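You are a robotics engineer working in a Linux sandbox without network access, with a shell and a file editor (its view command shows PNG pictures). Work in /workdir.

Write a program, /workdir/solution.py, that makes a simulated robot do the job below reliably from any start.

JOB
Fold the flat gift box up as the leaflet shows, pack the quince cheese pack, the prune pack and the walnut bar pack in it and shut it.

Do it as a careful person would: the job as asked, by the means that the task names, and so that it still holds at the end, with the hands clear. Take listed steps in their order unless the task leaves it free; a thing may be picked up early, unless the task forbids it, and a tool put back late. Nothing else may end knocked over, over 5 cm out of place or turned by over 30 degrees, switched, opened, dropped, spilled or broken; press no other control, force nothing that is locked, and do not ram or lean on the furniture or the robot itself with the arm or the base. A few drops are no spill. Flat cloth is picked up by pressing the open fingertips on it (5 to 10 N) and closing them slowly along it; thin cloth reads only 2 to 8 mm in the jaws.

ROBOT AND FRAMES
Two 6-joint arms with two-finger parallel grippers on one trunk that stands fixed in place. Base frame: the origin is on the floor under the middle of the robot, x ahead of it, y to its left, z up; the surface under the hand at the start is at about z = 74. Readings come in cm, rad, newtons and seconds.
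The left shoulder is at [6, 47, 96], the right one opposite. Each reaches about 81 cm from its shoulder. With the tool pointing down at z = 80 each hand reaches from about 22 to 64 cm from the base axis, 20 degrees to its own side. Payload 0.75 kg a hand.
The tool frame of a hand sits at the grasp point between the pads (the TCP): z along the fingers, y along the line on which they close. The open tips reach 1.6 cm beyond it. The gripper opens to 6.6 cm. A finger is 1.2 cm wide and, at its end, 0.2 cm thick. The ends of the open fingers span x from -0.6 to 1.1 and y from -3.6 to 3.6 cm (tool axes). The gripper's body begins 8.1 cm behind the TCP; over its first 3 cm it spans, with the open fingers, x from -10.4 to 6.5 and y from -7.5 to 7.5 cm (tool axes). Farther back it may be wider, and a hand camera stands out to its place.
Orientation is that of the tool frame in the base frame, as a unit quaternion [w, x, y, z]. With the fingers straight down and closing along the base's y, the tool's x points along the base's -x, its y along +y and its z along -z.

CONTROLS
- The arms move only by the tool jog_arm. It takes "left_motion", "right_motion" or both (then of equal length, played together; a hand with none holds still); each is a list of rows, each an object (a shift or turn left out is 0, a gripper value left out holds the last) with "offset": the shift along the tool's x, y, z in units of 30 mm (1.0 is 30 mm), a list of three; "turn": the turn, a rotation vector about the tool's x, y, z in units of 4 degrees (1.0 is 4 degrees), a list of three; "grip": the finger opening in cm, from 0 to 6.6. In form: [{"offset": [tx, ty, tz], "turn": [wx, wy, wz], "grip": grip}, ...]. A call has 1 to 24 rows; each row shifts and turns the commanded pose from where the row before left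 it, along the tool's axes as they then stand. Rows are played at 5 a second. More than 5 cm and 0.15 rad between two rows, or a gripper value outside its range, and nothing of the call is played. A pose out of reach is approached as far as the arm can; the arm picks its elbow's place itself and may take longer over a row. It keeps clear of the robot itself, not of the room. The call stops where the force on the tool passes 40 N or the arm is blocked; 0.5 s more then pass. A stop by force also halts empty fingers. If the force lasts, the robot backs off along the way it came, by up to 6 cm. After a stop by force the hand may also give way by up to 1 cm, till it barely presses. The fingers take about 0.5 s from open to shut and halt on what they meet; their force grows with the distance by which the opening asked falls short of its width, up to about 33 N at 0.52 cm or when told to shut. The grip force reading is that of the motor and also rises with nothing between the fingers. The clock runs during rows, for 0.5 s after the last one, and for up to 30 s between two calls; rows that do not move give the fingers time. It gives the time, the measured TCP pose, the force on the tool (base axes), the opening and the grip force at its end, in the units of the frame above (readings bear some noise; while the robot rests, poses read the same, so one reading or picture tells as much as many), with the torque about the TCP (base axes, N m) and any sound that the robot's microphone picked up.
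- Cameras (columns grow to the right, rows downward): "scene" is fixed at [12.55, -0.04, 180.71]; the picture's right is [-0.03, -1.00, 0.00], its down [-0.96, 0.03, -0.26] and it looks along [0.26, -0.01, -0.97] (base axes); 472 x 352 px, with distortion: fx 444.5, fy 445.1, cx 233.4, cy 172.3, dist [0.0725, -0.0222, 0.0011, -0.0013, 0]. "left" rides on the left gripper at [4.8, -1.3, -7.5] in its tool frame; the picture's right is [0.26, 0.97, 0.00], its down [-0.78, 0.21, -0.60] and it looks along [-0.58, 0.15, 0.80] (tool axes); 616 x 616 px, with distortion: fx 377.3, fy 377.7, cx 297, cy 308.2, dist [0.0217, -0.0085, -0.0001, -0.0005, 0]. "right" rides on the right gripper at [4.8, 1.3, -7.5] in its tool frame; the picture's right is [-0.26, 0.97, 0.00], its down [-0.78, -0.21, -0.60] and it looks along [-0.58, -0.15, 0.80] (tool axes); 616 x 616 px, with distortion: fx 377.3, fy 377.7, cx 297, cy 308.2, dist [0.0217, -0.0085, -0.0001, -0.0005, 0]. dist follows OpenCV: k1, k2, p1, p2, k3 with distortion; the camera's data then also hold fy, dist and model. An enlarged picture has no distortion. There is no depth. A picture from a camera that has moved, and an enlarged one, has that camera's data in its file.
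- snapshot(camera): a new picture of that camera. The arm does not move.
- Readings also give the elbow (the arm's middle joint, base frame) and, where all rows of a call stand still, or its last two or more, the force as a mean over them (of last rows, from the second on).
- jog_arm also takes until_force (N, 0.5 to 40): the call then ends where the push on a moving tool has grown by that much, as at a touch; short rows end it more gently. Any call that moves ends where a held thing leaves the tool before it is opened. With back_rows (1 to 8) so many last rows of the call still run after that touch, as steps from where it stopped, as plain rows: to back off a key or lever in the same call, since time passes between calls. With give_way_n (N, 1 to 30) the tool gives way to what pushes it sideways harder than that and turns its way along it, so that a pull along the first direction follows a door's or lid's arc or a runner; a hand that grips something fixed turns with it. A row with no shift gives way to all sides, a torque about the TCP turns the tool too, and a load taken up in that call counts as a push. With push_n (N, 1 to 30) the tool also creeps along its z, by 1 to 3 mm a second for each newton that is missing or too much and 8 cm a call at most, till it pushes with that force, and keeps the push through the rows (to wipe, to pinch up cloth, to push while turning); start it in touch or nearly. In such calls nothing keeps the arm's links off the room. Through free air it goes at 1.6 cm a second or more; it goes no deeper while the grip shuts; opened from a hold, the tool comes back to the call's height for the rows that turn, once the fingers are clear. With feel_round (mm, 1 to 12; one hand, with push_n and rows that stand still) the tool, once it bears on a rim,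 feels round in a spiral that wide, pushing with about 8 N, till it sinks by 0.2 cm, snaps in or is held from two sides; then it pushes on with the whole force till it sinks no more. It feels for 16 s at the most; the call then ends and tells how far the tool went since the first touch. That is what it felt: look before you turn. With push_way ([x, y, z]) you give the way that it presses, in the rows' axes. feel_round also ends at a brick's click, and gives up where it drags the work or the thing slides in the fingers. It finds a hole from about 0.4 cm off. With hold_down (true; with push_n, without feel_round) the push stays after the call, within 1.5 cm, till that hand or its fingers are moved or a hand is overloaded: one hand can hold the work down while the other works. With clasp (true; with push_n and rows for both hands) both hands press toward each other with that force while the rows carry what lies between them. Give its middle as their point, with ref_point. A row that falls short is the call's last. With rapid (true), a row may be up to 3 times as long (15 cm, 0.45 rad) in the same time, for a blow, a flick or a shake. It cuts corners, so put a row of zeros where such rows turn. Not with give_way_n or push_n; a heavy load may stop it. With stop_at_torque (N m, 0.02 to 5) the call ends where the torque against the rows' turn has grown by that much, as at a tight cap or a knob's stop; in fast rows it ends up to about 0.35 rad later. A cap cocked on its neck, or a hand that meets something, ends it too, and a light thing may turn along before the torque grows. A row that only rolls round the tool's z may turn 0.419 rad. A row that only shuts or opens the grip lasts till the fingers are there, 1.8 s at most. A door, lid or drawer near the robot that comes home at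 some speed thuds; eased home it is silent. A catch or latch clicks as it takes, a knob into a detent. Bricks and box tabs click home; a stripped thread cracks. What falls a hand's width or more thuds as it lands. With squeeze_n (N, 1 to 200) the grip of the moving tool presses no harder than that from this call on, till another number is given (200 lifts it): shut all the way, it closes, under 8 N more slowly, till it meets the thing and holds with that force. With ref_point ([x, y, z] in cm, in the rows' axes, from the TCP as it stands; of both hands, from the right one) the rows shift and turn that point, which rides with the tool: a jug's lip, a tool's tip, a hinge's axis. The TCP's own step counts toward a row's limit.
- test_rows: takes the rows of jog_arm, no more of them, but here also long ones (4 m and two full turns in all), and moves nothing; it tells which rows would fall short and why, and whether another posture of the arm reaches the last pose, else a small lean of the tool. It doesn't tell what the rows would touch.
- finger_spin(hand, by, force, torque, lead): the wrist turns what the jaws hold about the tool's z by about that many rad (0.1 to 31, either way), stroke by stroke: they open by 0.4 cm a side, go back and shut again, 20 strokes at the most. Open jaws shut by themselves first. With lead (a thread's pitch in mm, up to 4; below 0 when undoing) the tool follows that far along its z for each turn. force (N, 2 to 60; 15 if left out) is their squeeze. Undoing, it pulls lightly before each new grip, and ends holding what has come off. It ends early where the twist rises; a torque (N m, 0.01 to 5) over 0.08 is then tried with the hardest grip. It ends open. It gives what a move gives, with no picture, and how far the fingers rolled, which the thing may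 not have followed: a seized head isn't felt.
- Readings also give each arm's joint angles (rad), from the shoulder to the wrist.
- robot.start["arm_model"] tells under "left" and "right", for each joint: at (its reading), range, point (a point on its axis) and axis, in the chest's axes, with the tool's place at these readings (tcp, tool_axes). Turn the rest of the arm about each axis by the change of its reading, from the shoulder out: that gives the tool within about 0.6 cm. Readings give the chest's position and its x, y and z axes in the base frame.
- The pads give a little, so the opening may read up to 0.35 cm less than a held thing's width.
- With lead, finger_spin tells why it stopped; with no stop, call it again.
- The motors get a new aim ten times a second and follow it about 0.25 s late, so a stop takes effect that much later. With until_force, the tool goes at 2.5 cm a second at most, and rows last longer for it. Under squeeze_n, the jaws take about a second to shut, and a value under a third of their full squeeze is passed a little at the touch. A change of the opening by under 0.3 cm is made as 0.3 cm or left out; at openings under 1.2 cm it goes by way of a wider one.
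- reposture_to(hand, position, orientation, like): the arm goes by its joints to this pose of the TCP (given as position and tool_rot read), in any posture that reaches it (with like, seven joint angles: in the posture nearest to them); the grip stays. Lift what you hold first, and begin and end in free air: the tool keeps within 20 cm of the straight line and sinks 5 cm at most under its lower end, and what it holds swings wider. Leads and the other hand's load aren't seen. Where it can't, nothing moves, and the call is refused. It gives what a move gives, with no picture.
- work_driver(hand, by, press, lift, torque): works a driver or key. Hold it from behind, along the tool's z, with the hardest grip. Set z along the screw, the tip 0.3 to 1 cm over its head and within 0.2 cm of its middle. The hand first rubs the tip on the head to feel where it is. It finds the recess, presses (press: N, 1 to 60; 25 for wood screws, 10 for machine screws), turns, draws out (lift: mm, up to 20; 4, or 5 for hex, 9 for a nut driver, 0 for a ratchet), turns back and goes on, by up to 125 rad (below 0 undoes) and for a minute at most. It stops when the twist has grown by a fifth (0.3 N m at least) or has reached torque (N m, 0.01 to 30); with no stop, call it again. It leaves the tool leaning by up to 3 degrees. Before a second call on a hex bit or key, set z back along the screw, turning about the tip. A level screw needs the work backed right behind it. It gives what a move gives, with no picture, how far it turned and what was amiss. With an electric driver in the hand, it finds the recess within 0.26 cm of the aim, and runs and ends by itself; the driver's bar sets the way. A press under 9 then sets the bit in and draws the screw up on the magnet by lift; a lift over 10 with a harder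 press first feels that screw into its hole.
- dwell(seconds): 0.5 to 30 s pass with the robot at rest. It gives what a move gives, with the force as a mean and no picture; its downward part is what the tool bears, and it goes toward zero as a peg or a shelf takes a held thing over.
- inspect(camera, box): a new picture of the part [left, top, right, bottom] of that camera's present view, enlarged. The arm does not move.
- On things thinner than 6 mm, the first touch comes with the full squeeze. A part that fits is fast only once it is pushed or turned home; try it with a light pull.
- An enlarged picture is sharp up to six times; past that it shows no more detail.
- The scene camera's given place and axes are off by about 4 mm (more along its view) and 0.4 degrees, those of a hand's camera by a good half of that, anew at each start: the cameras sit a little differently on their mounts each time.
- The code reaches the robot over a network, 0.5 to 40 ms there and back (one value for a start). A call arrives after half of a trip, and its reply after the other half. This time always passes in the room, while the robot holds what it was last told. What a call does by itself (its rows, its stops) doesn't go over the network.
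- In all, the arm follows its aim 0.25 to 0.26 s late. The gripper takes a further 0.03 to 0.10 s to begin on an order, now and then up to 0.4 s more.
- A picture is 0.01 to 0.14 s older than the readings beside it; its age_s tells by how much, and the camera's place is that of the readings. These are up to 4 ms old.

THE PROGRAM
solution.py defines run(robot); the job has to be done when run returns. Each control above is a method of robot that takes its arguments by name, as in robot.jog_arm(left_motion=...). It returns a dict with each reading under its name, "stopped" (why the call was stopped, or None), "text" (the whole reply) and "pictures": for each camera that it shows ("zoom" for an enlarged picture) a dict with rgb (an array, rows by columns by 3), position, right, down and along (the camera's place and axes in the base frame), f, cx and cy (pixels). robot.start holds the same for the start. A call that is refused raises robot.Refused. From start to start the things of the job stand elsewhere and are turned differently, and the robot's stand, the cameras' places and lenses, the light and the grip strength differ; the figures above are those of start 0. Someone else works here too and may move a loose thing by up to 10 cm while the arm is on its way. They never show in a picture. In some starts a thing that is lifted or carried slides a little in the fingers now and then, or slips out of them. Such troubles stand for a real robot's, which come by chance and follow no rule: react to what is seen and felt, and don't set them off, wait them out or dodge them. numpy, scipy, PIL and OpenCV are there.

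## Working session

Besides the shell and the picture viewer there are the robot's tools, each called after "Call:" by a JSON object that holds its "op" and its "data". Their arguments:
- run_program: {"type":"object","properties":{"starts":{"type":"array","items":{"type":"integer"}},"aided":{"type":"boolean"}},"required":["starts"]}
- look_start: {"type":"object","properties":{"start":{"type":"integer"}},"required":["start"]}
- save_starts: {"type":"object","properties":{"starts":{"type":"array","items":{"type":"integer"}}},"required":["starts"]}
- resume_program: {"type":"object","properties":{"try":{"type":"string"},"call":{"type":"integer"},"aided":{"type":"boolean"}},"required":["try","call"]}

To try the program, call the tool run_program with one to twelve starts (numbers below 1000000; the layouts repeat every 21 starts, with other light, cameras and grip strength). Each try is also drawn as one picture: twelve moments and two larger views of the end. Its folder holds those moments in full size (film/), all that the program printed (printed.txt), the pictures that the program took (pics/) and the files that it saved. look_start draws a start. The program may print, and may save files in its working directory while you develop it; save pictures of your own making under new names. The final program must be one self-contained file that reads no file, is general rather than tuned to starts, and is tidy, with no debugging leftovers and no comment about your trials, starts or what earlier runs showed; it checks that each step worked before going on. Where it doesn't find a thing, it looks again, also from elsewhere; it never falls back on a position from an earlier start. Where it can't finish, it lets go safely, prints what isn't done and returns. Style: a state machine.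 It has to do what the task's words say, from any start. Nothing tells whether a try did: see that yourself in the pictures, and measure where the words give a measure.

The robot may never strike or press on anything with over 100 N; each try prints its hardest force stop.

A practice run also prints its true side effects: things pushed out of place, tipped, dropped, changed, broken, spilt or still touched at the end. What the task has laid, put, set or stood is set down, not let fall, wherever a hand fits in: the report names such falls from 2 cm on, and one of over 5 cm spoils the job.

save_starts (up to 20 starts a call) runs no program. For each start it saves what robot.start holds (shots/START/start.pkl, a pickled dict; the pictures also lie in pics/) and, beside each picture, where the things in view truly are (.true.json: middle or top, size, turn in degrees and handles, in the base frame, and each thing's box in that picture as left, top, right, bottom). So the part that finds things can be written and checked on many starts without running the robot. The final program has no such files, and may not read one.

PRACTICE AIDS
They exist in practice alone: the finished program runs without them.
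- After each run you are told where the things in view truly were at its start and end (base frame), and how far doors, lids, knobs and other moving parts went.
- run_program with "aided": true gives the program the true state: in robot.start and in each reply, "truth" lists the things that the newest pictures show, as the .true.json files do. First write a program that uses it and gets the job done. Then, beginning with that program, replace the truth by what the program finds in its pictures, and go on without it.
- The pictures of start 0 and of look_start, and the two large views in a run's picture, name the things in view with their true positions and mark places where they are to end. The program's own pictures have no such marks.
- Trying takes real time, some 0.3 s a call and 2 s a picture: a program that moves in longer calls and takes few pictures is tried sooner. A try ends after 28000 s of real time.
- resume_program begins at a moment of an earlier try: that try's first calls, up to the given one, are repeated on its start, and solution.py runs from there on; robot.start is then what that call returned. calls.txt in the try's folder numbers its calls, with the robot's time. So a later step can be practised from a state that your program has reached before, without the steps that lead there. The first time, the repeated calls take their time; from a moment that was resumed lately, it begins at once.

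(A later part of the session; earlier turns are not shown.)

```bash
cd /workdir/dev; sed -n 1,560p job.py
```

```text
# ---------------------------------------------------------------- looking

class Eyes(Arms):
    """Takes pictures and keeps the estimate of the box up to date."""

    def __init__(self, robot):
        super().__init__(robot)
        self.packs, self.casts, self.whole = {}, {cam: [] for cam in ('scene', *HANDS)}, None

    def angle(self, name):
        return self.est.x[self.est.index(name)]

    def corners(self):
        return np.vstack(self.est.box().outlines())

    def view(self, cam, region=None):
        if region is None:
            pic = self.call('snapshot', camera=cam)['pictures'][cam]
        else:
            pic = self.call('inspect', camera=cam, box=[int(v) for v in region])['pictures']['zoom']
        view = View(pic, cam) if cam == 'scene' else View(pic, cam, self.read_joints(cam), self.read(cam))
        arms = [self.balls(h)[:FINGERS] if h == cam else silhouette(h, self.posture(h), self.opening(h)) for h in HANDS]
        view.screens = np.vstack(arms) + [0, 0, 0, 0.2]
        self.est.admit(view)
        if len(self.casts[cam]) < 3:
            self.casts[cam] += colour_casts(view)
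        view.balance(np.median(self.casts[cam] or [0.0]))
        view.screens = np.vstack([view.screens] + [pack.balls() for pack in self.packs.values()])
        return view

    def overhead(self, points):
        """An enlarged scene picture of these points."""
        whole = self.est.admit(self.whole)
        u, size = whole.project(points), np.array([whole.w, whole.h])
        half = size * np.clip(np.max((np.ptp(u, axis=0) + 24) / size), 0.17, 1) / 2
        middle = np.clip((u.min(0) + u.max(0)) / 2, half, size - half)
        return self.view('scene', np.r_[middle - half, middle + half])

    def look(self, *views, **seek):
        """Updates the estimate from views or hands, seeking some folds between two angles; gives the share that matches."""
        views, best = [self.view(view) if view in HANDS else view for view in views], None
        for slack, reaches in ((0.08, (20, 12, 8, 5, 4, 3)), (0.7, (60, 40, 25, 15, 8, 5, 3))):
            est = copy.deepcopy(self.est)
            est.loosen(slack, 2 * slack)
            x = est.fit(views, reaches, skip=panels_beyond(seek))[0] if seek else est.x
            for name, angle in est.scan(views, x, seek).items() if seek else ():
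                est.expect(4, **{name: angle})
                x[est.index(name)] = angle
            est.x, est.C, share, good = est.fit(views, (8, 5, 4, 3) if seek else reaches, x)
            if best is None or good > 1.2 * best[1] + 5:
                best = share, good, est
            if share > 0.6:
                break
        share, good, est = best
        if share > 0.25:
            self.est = est
        self.seen('+'.join(w.cam[0] for w in views) + ('*' if slack > .5 else ''), share, good)
        return share

    def confirm(self, h, **seek):
        """Looks from a hand before it touches the box; a plan is void once the box has gone elsewhere."""
        before = self.est.box().p
        share = self.look(h, **seek)
        if share < 0.3:
            share = self.look(self.overhead(self.corners()))
        if share < 0.3 or np.linalg.norm(self.est.box().p - before) > 2.5:
            raise Setback('the box is not where it was')

    def find(self, turns):
        """Seeks the box on the whole table."""
        self.whole = self.view('scene')
        place, score = find_box(self.whole, self.est.box(), turns)
        log('   find', f1(place, 2), round(float(score), 2))
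        if score < 0.25:
            raise Setback('the box is not in sight')
        for i, sd in enumerate((1.5, 1.5, 0.04)):
            self.est.reset(i, place[i], sd)


# ---------------------------------------------------------------- holding and placing the box

class Handler(Eyes):
    """Chooses ways for the hands, holds the box, and slides it to where they have room."""

    def __init__(self, robot):
        super().__init__(robot)
        self.holding, self.done, self.tries = {}, set(), 0

    def place(self, point, z, y, grip, at=(0, 0, TIP), force=(0, 0, 0)):
        """The aim that puts the tool's point `at` on a point of the box's frame, whose heights count from the table."""
        box = self.est.box()
        R = box.R @ tool(z, y)
        return Aim(box.p - UP * CARD / 2 + box.R @ point - R @ at, R, grip, box.R @ force, at)

    def against(self, name, angles, point, z, y, grip, finger=0, depth=0.0, push=0.0, clear=0.0):
        """The aim at which a finger (0: both) touches a panel's outer face, reaching by a depth past a point of it."""
        Rp, tp = panel_frames({**self.est.box().angles, **angles})[name]
        R, at = tool(z, y), np.array([0, finger * grip / 2, TIP])
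        tip = Rp @ [*point, 0] + tp + depth * R[:, 2]
        edges = (tip + (finger_edges(grip, (finger,) if finger else (1, -1)) - at) @ R.T - tp) @ Rp
        over = edges[inside(PANELS[name][3], edges[:, 0], edges[:, 1]), 2]
        tip = tip - Rp[:, 2] * (max(over, default=0) + CARD / 2 + clear)
        return self.place(tip + UP * CARD / 2, z, y, grip, at, Rp[:, 2] * push)

    def pinch(self, name, angles, point, inward, flip, grip):
        """The aim whose fingertips lie on both faces of a panel at this point of the blank, pointing along `inward`."""
        Rp, tp = panel_frames({**self.est.box().angles, **angles})[name]
        return self.place(Rp @ [*point, 0][:3] + tp + UP * CARD / 2, Rp @ [*inward, 0], flip * Rp[:, 2], grip).amid(angles)

    def presses(self, h, spots, leans=(25, 35, 15, 45)):
        """Aims for pressing on spots of the card with both fingertips, the handier ones first."""
        box = self.est.box()
        shoulder = (MIRROR[h] @ SHOULDER - box.p) @ box.R
        for lean, swing, spot in itertools.product(leans, (0, 30, -30, 60, -60), spots):
            toward = rot(UP, swing) @ unit([*(shoulder[:2] - spot), 0])
            grip = 2.5 if abs(spot[1]) < 9 and self.angle('near_be') > 45 else 5.0
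            yield self.place([*spot, CARD + 0.6 * polar(lean)[1]], leaning(toward, lean), np.cross(toward, UP), grip)

    def beside(self, h, spots, box, moves):
        """The presses on these spots, each with its room after each move of the box and with the balls that it fills."""
        for press in self.presses(h, spots):
            room, filled = swept(h, [press, press.moved(UP * 6)], self.room, box, moves)
            yield np.minimum(room, box_gap(shanks(filled), box) + 0.3), filled, press

    def rank(self, h, options, way, spots, enough, folds, moves):
        """For each move of the box: the room of the first option that has enough, that option, and the other hand's press."""
        box, presses = self.est.box().bent(folds), {}
        best, picks = np.full(len(moves[0]), -9.0), [(None, None)] * len(moves[0])
        for option in options:
            room, balls = swept(h, way(*option), self.room, box, moves)
            room = np.minimum(room, enough)
            if spots is not None and (room > best).any():
                where = tuple(spots(*option))
                presses[where] = presses.get(where) or list(self.beside(OTHER[h], where, box, moves))
                choices = ((np.minimum(own, gap(balls, filled) - 0.3), press) for own, filled, press in presses[where])
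            else:
                choices = [(room, None)]
            for left, press in choices:
                both = np.minimum(room, left)
                for i in np.flatnonzero(both > best):
                    best[i], picks[i] = both[i], (option, press)
                if (best >= room).all():
                    break
            if (best >= enough).all():
                break
        return best, picks

    def choose(self, h, options, way, enough=1.0, least=-1.0):
        """The first option whose way has enough room, else the best one; None if even that has too little."""
        (room,), ((option, _),) = self.rank(h, options, way, None, enough, {}, STAY)
        return option if room > least else None

    def handiest(self, h, options, way):
        option = self.choose(h, options, way)
        if option is None:
            raise Setback('the box is out of reach')
        return option

    def visit(self, h, aims, enough=1.0):
        """Takes a hand to the first of these aims that has room; False if none has."""
        option = self.choose(h, [(a,) for a in aims], lambda a: [a], enough, least=0.5)
        if option is not None:
            self.travel(h, *option)
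        return option is not None

    def standing(self, moves, footing):
        """How well the box stands after each move; at the points `footing`, a fingertip must not land on the table's edge."""
        room = self.room.standing(moved_by(moves, self.corners()))
        if footing is not None:
            points = [self.est.box().point('base', *point) for point in footing]
            inland = moved_by(moves, points)[:, :, 0] - self.room.near_edge
            room = np.minimum(room, np.maximum(inland.min(1) - 0.2, -inland.max(1) - 0.9))
        return room

    def best_place(self, wish, h, options, way, spots, footing, folds):
        """The place for the box that leaves the hands most room and is near the wish, and that room."""
        here, places = self.est.x[PLACE].copy(), np.vstack([[*wish, 0], self.room.places()])
        turns = np.array([Rz(yaw) for yaw in places[:, 2]])
        moves = turns, places * [1, 1, 0] - turns @ [*wish, 0]
        self.est.x[PLACE] = places[0]
        rooms = np.minimum(self.rank(h, options, way, spots, 1.8, folds, moves)[0], self.standing(moves, footing))
        self.est.x[PLACE] = here
        best = 1 + np.argmax((rooms - 0.05 * np.linalg.norm((places - places[0]) * [1, 0.7, 15], axis=1))[1:])
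        return places[best], rooms[best]

    def arrange(self, wish, h, options, way, spots=None, footing=None, folds=()):
        """Chooses an option and a press; where the hands have too little room, first slides the box to a better place."""
        place, most = None, None
        for attempt in range(5):
            (room,), (pick,) = self.rank(h, options, way, spots, 1.3, folds, STAY)
            room = min(room, self.standing(STAY, footing)[0], self.est.box().p[1] - self.room.least_y + 2.5)
            log('   choose', h, round(room, 1), pick[0])
            if room >= 0.9:
                return pick
            if place is None:
                place, most = self.best_place(wish, h, options, way, spots, footing, folds)
                log('   place', f1(place, 2), round(most, 1))
            if room > max(-0.3, min(0.9, most - (0.1 if self.tries else 0.4)) - 0.2 * attempt):
                return pick
            if most < -0.3:
                break
            if 'front' in self.done:
                self.carry_box(place)
            else:
                self.drag_box(place)
        raise Setback('the hands have no room')

    def bear(self, h, press, force):
        """Lowers a hand onto its aim until it presses about this hard, going by how the force's reading grows."""
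        self.go({h: [press.moved(UP * 1.2)]}, step=2)
        idle, sent = self.last[h + '_force'][2], (force - 5) / 2
        for _ in range(4):
            self.go({h: [press.moved(0, force=-sent * UP)]})
            lack = force + idle - self.last[h + '_force'][2]
            self.show(f'bear {force} sent {sent:.0f} idle {idle:.0f}', h)
            if lack < 2:
                break
            sent += min(lack / 2 + 1, 5)
        self.holding[h] = self.aim[h]
        if self.miss(h)[2] > 1.1:
            raise Setback('the pressing fingers did not get down')

    def hold(self, h, press, force):
        """Holds the box down."""
        before = self.est.box().p
        self.travel(h, press.moved(UP * 6))
        self.confirm(h)
        self.bear(h, press.moved(self.est.box().p - before), force)

    def braced(self, h, force, line):
        """The holding aim of the other hand, set against a push of this one along a line of the box."""
        a, line = self.holding[OTHER[h]], self.est.box().R @ line
        return a.moved(0, force=a.force - 0.4 * (force @ line) * line)

    def shut(self, h, a):
        """Shuts the fingers on one layer of card."""
        self.play({h: [a.moved(0, 0.0)] * 3})
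        if not 0.03 < self.opening(h) < 0.6:
            raise Setback('the card is not between the fingers')

    def clamp(self, carry, h='right'):
        """Takes the box by its double wall; gives the aims that `carry` makes of the grasp."""
        def grasp(slant, flip):
            return self.pinch('front', {}, (0, -10.8, 0.33), polar(slant)[::-1], flip, 4.5)

        if h in self.holding and self.holding[h].grip == 0:
            return carry(self.holding[h])
        self.let_go(h)
        options = itertools.product((10, 25, 0, -15), (1, -1))
        option = self.handiest(h, options, lambda *o: [grasp(*o)] + carry(grasp(*o))[3::4])
        self.travel(h, grasp(*option).backed(6.5))
        self.confirm(h)
        self.go({h: [grasp(*option)]}, step=1.5)
        self.settle(h)
        self.play({h: [grasp(*option).moved(0, 0.0, -2 * UP)] * 3})
        self.show('clamp', h)
        self.holding[h] = self.aim[h]
        if not 0.5 < self.opening(h) < 1.3:
            raise Setback('the double wall is not between the fingers')
        return carry(self.aim[h])

    def let_go(self, h):
        if self.holding.pop(h, None) is None:
            return
        a = self.aim[h]
        if a.grip == 0:
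            loose = a.moved(0, 4.0)
            self.go({h: [loose, loose, loose.backed(6.5)]}, step=2)
        else:
            self.go({h: [a.moved(0, force=np.maximum(a.force, 0) * UP), a.moved(UP * 6)]}, step=2)

    def withdraw(self):
        """Takes both hands out of the scene camera's view, the working one first."""
        for h in sorted(HANDS, key=lambda h: h in self.holding):
            self.let_go(h)
            if np.linalg.norm(self.aim[h].p - self.home(h).p) > 1:
                self.travel(h, self.home(h))

    def survey(self, **seek):
        """Looks at the whole box from above; where it is not found in its place, seeks it on the whole table."""
        self.withdraw()
        before = copy.deepcopy(self.est)
        share = self.look(self.overhead(self.corners()), **seek)
        if share < 0.5:
            first, self.est = self.est, before
            self.find(range(-40, 41, 2))
            if self.look(self.overhead(self.corners()), **seek) < share:
                self.est = first

    def tipped(self, a, tilts):
        """The aims of a hand that holds the box and tips it about its front foot."""
        box = self.est.box()
        pivot, turns = box.p + box.R @ FRONT_FOOT, [rot(box.R @ X, tilt) for tilt in tilts]
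        return [Aim(pivot + turn @ (a.p - pivot), turn @ a.R, a.grip, a.force).amid({'tilt': tilt})
                for turn, tilt in zip(turns, tilts)]

    def slid(self, a, place, n=21):
        """The aims of a hand that takes the box along to a place."""
        box, aims = self.est.box(), []
        for t in np.linspace(0, 1, n):
            turn, shift = Rz((place[2] - box.yaw) * t), t * np.r_[place[:2] - box.p[:2], 0]
            aims.append(Aim(box.p + shift + turn @ (a.p - box.p), turn @ a.R, a.grip, a.force).amid(None))
        return aims

    def wipe(self, ways, force):
        """Leads pressing hands along their ways, pulling as hard as the friction of what they slide demands."""
        def pulling(way):
            shift = way[-1].p - way[0].p
            pull = 0.7 * force * shift / max(1.5, np.linalg.norm(shift))
            return [a.moved(0, force=a.force + pull * min(1, i / 4)) for i, a in enumerate(way)]

        self.play({h: pulling(way) for h, way in ways.items()})
        self.show('wiped', 'both')
        self.play({h: [self.aim[h].moved(-self.miss(h) * [1, 1, 0], force=self.aim[h].force)] for h in ways})
        self.aim.update({h: way[-1] for h, way in ways.items()})
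        self.show('dragged', 'both')

    def dragging_press(self, h, spots, place):
        """A press on one of these spots that has room all the way to a place, or None."""
        box, most, best = self.est.box(), 0.0, None
        for press in self.presses(h, spots, (15, 25, 35, 45)):
            (room,), filled = swept(h, [press], self.room, box)
            room = min(room, box_gap(shanks(filled), box) + 0.3, *swept(h, self.slid(press, place, 3), self.room)[0])
            if room > most:
                most, best = room, press
            if most >= 1:
                break
        return best

    def drag_box(self, place):
        """Slides the box under pressing fingertips to another place; it takes both hands to turn it."""
        lid_flat, front_flat = abs(self.angle('back')) + abs(self.angle('lid')) < 8, self.angle('front') < 8
        spots = {'right': [(x, -14 if front_flat else -2) for x in (0, -3)], 'left': [(x, 22) for x in (0, -3) if lid_flat]}
        presses = {h: self.dragging_press(h, spots[h], place) for h in spots}
        if None in presses.values():
            place = np.r_[place[:2], self.est.box().yaw]
            singles = ({h: self.dragging_press(h, [(0, 0), (-3, 3 * SIDE[h])], place)} for h in HANDS)
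            presses = next((single for single in singles if None not in single.values()), None)
        if presses is None:
            raise Setback('neither hand can slide the box')
        for h, press in presses.items():
            self.hold(h, press, 7)
        self.wipe({h: self.slid(self.aim[h], place) for h in presses}, 7)
        self.est.x[PLACE] = place
        self.est.loosen(1, 3)
        self.survey()

    def carry_box(self, place, h='right'):
        """Slides the box by its double wall to another place."""
        self.withdraw()
        self.go({h: self.clamp(lambda a: self.slid(a, place), h)})
        self.holding[h] = self.aim[h]
        self.est.x[PLACE] = place
        self.est.loosen(0.7, 2)
        self.survey()


# ---------------------------------------------------------------- folding

class Edge:
    """The free edge of a flat panel: a point of its crease, the ways outward and along it, its reach, and the push's skew."""

    def __init__(self, crease, outward, along, reach, skew=0.0):
        self.crease, self.outward, self.along, self.reach, self.skew = np.array(crease), outward, along, reach, skew


FLIPS = [(1,), (-1,)]
FRONT_EDGE = Edge((0, -14.93, 0), -Y, X, 4.79)
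FRONT_HOLDS = [(0, 3), (0, 1), (2, 3), (0, 5)]
LID_FLAT = {'back': 0, 'lid': 0}


def outward_sign(name):
    """1 for a side or a wing at the box's far side, -1 at its near side."""
    return -PANELS[name][2][1]


def side_ranges(name):
    """The angles between which to seek a side, and its ears, which bend back as it is laid over."""
    return {name: (0, 105), f'{name}_fe {name}_be': (-48, 0)}


class Folder(Handler):
    """The folds. Card springs back by some two fifths, so each fold is taken well past its angle and held there a while."""

    def edge_aim(self, edge, lean, flip, tilt, angle, push=0.0, lift=0.0, out=0.0, high=0.0):
        """The outer fingertip on a flat panel's edge as it swings up, pushing toward its crease."""
        c, s = polar(angle)
        radial, tangent = c * edge.outward + s * UP, c * UP - s * edge.outward
        z = -UP - edge.outward * tand(tilt) - edge.along * tand(lean)
        point = edge.crease + (edge.reach + out) * radial + UP * (0.05 + 0.3 * polar(abs(lean))[1] + high)
        return self.place(point, z, flip * edge.outward, 6.6, (0, flip * 3.3, TIP), lift * tangent - push * (radial - edge.skew))

    def prise_way(self, edge, lean, flip, tilt, top):
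        aim = functools.partial(self.edge_aim, edge, lean, flip, tilt)
        return [aim(0, out=0.8, high=6), aim(0, out=1.0), aim(top), aim(top - 10, out=1.5)]

    def touch_down(self, h, aim):
        """Sets a fingertip on the table outside a flat panel's edge; gives how much higher than thought the table is there."""
        self.travel(h, aim(0, out=0.9, high=6))
        self.confirm(h)
        self.go({h: [aim(0, out=0.9, high=1.5)]})
        self.est.loosen(0.1, 0.3)
        self.look(h)
        self.go({h: [aim(0, out=0.7, high=0.5), aim(0, lift=-5.5, out=0.7)]})
        self.show('down', h)
        return self.miss(h)[2]

    def prise(self, h, edge, lean, flip, tilt, top, lift=3.5):
        """Lifts a flat panel by the friction of a fingertip that pushes on its edge; if that meets no edge, it is up already."""
        def lead(aims):
            self.play({h: aims, g: [self.braced(h, a.force, edge.outward) for a in aims]})

        g, push = OTHER[h], 12 + min(self.tries, 2)
        aim = functools.partial(self.edge_aim, edge, lean, flip, tilt)
        aim = functools.partial(aim, high=self.touch_down(h, aim))
        lead([aim(0, 0, -3, out=0.7), aim(0, 0, -3, out=0.2), aim(0, 3, -3), aim(0, 5, -3)])
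        lead([aim(0, 8, -3), aim(0, push, -2)])
        self.show('in', 'both')
        if self.miss(h) @ self.est.box().R @ edge.outward < -2.0:
            self.go({h: [aim(0, out=1.0), aim(0, out=1.5, high=4)], g: [self.holding[g]]})
            self.est.loosen(0.4, 1.5)
            return
        lead([aim(a, np.interp(a, [20, 45], [push, 8]), lift * min(1, a / 22)) for a in top * np.linspace(0, 1, 24) ** 1.5])
        self.show('up', h)
        miss = self.miss(h) @ self.est.box().R
        if miss @ edge.outward < -1.5:
            raise Setback('the fingertip has slipped off the edge')
        lag = -miss @ (polar(top)[0] * UP - polar(top)[1] * edge.outward)
        if lag > 0.9:
            lead(between(self.aim[h], [aim(top, 8, lift + min(4, 2.5 * lag))], step=0.5) * 2)
            self.show('more', h)
        self.holding[g] = self.holding[g].moved(0, force=0.6 * self.holding[g].force)
        self.go({h: [aim(top, out=0.3), aim(top - 10, out=1.5)], g: [self.holding[g]]})
        self.est.loosen(0.4, 1.5)

    def side_push(self, name, place, lean, flip, angle, push=0.0):
        """The outer finger on a side or a wing, to push it over inward."""
        s, (_, (crease, _), _, outline) = outward_sign(name), PANELS[name]
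        edge = max((x for x, _ in outline), key=abs)
        depth = min(1.2 + max(0, angle - 90) / 65, abs(edge - crease) * polar(min(angle, 90))[1] - 0.3)
        z, grip = -UP - s * X * tand(10) - Y * tand(lean), np.interp(angle, [25, 70], [6.6, 3.6])
        return self.against(name, {name: angle, **LID_FLAT}, (edge, place), z, flip * s * X, grip, flip, max(depth, 0.3), push)

    def lay_over(self, h, name, option, start, top, force, tolerance):
        """Pushes a side or a wing far over and holds it there, so that it springs back no farther than upright."""
        push, outward = functools.partial(self.side_push, name, *option), self.est.box().R @ X * outward_sign(name)
        self.go({h: [push(start).moved(outward * 1.3 + UP * 3), push(start).moved(outward * 1.0)]})
        self.settle(h, 0.25)
        self.show('beside', h)
        self.go({h: [push(start)] + [push(a, min(2.5, (a - start) / 10)) for a in np.linspace(start, 134, 20)]})
        for _ in range(4):
            self.go({h: [push(top, force)]}, step=0.5)
            self.show('over', h)
            short = self.miss(h)[2]
            if short < tolerance or force > 16:
                break
            force += min(4, 1 + 5 * (short - tolerance))
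        self.dwell(10)
        self.show('held', h)
        self.go({h: [push(a) for a in np.linspace(top, 80, 10)] + [push(80).moved(UP * 5)]})
        self.est.loosen(0.3, 1)
        self.est.expect(8, **{name: 0.59 * top})

    def fold_side(self, name, h='left'):
        """Prises a side off the table and lays it over, while the other hand holds the base down."""
        s, tilt, prised, start, top = outward_sign(name), 8, 60, 17, 153

        def edge(place):
            return Edge((s * 8.65, place, 0), s * X, Y, 5.07, -0.35 * Y * (s > 0))

        def way(place, lean, flip):
            first, *later = (self.side_push(name, place, lean, flip, a) for a in (start, 90, top))
            return self.prise_way(edge(place), lean, flip, tilt, prised) + [first.moved(self.est.box().R @ X * s)] + later

        def spots(place, *_):
            return [(-s * d, place + e) for e in (0, -2) for d in (2, 4)]

        options = [(place, lean, flip) for lean in (4, 10, 0, -6) for place in (0, 3, -3, 6, -6) for flip in (-s, s)]
        option, press = self.arrange((35 if s > 0 else 40, 4), h, options, way, spots, [(s * 14.4, -6), (s * 14.4, 3)])
        self.hold(OTHER[h], press, 22 if self.angle(name) < 30 else 13)
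        if self.angle(name) < 30:
            self.prise(h, edge(option[0]), *option[1:], tilt, prised)
            self.est.expect(8, **{name: 25})
            self.look(h)
        else:
            self.travel(h, self.side_push(name, *option, start).moved(self.est.box().R @ X * s * 1.3 + UP * 8))
            self.confirm(h)
        self.lay_over(h, name, option, start, top, 11.0 if s > 0 else 6.8, 0.5)
        self.survey(**side_ranges(name))

    def fold_ear(self, name):
        """Turns an ear far in, so that it springs back to a right angle; a back ear must end clear of the back wall."""
        side, (h, top) = PANELS[name][0], ('right', 150) if name.endswith('fe') else ('left', 157)
        s, rest = outward_sign(side), 0.595 * top

        def aim(flip, angle, grip=0.0, lean=90):
            return self.pinch(name, {name: angle, side: lean}, (s * 11.7, SIDE[h] * 13.1), (-s, 0), flip, grip)

        def astride(flip):
            upright, leant = (aim(flip, self.angle(name), 4.0, lean) for lean in (90, self.angle(side)))
            return upright.moved(leant.p - upright.p)

        def turning(flip, n):
            return [aim(flip, a) for a in np.linspace(self.angle(name), top, n)]

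        def spots(_):
            return [(0, 19), (0, 23), (-3, 19)] if h == 'right' else [(0, -14), (0, -17), (-3, -14)]

        (flip,), press = self.arrange((34 if s > 0 else 38, 4), h, FLIPS, lambda f: [astride(f)] + turning(f, 6),
                                      None if 'front' in self.done else spots)
        if press is None:
            self.clamp(lambda grasp: [grasp])
        else:
            self.hold(OTHER[h], press, 9)
        self.travel(h, astride(flip).backed(4))
        self.confirm(h, **{name: (self.angle(name) - 36, self.angle(name) + 36)} if self.tries else {})
        self.go({h: [astride(flip).backed(4), astride(flip)]}, step=1.5)
        self.settle(h, 0.3)
        self.shut(h, self.aim[h])
        self.show('shut', h)
        self.go({h: turning(flip, 22)}, turn=7)
        self.show('ear', h)
        if np.linalg.norm(self.miss(h)) > 1.5:
            raise Setback('the ear has not turned in')
        self.dwell(9)
        self.go({h: [aim(flip, a) for a in np.linspace(top, rest + 2, 9)]}, turn=7)
        loose = aim(flip, rest, 2.0)
        self.go({h: [loose, loose, loose.backed(4)]})
        self.est.loosen(0.5, 1.5)
        self.est.expect(3, **{side: 88, name: rest - 1})
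        self.survey()

    def top_pinch(self, flip, front, top, grip=0.0):
        return self.pinch('top', {'front': front, 'top': top}, (0, -14.36), (0, 1), flip, grip)

    def raise_front(self, h='right'):
        """Prises the inner wall off the table, slides a finger under it, and raises the front wall by it."""
        tilt, prised = 25, 64

        def held(flip, front, grip=0.0):
            angles = {'front': front, 'top': 0, 'inner': np.interp(front, [0, 70, 92], [55, 5, -18])}
            return self.pinch('inner', angles, (0, -17.9), (0, 1), flip, grip)

        def way(flip):
            later = [self.top_pinch(-flip, 47, 12, 3.5).backed(7), self.top_pinch(-flip, 20, 100)]
            return self.prise_way(FRONT_EDGE, 0, flip, tilt, prised) + [held(-flip, a) for a in (0, 45, 92)] + later

        (flip,), press = self.arrange((35, 4), h, FLIPS, way, lambda _: FRONT_HOLDS)
        self.hold(OTHER[h], press, 21)
        self.est.expect(3, front=0, top=0, inner=0)
        self.prise(h, FRONT_EDGE, 0, flip, tilt, prised)
        self.est.expect(6, inner=24)
        self.look(h)
        grasp = held(-flip, 0)
        _, y, z = grasp.R.T @ self.est.box().R
        sliding = [self.place([0, along, height], z, y, 3.0, (0, flip * 1.5, TIP), -force * UP)
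                   for along, height, force in ((-21.2, 2.0, 0), (-20.8, 0.3, 1), (-19.0, 0.4, 0))]
        under = [grasp.moved(-grasp.R[:, 1] * flip * (grip - CARD) / 2, grip) for grip in (3.0, 2.2, 1.3)]
        self.go({h: sliding + under[:1]}, step=1)
```

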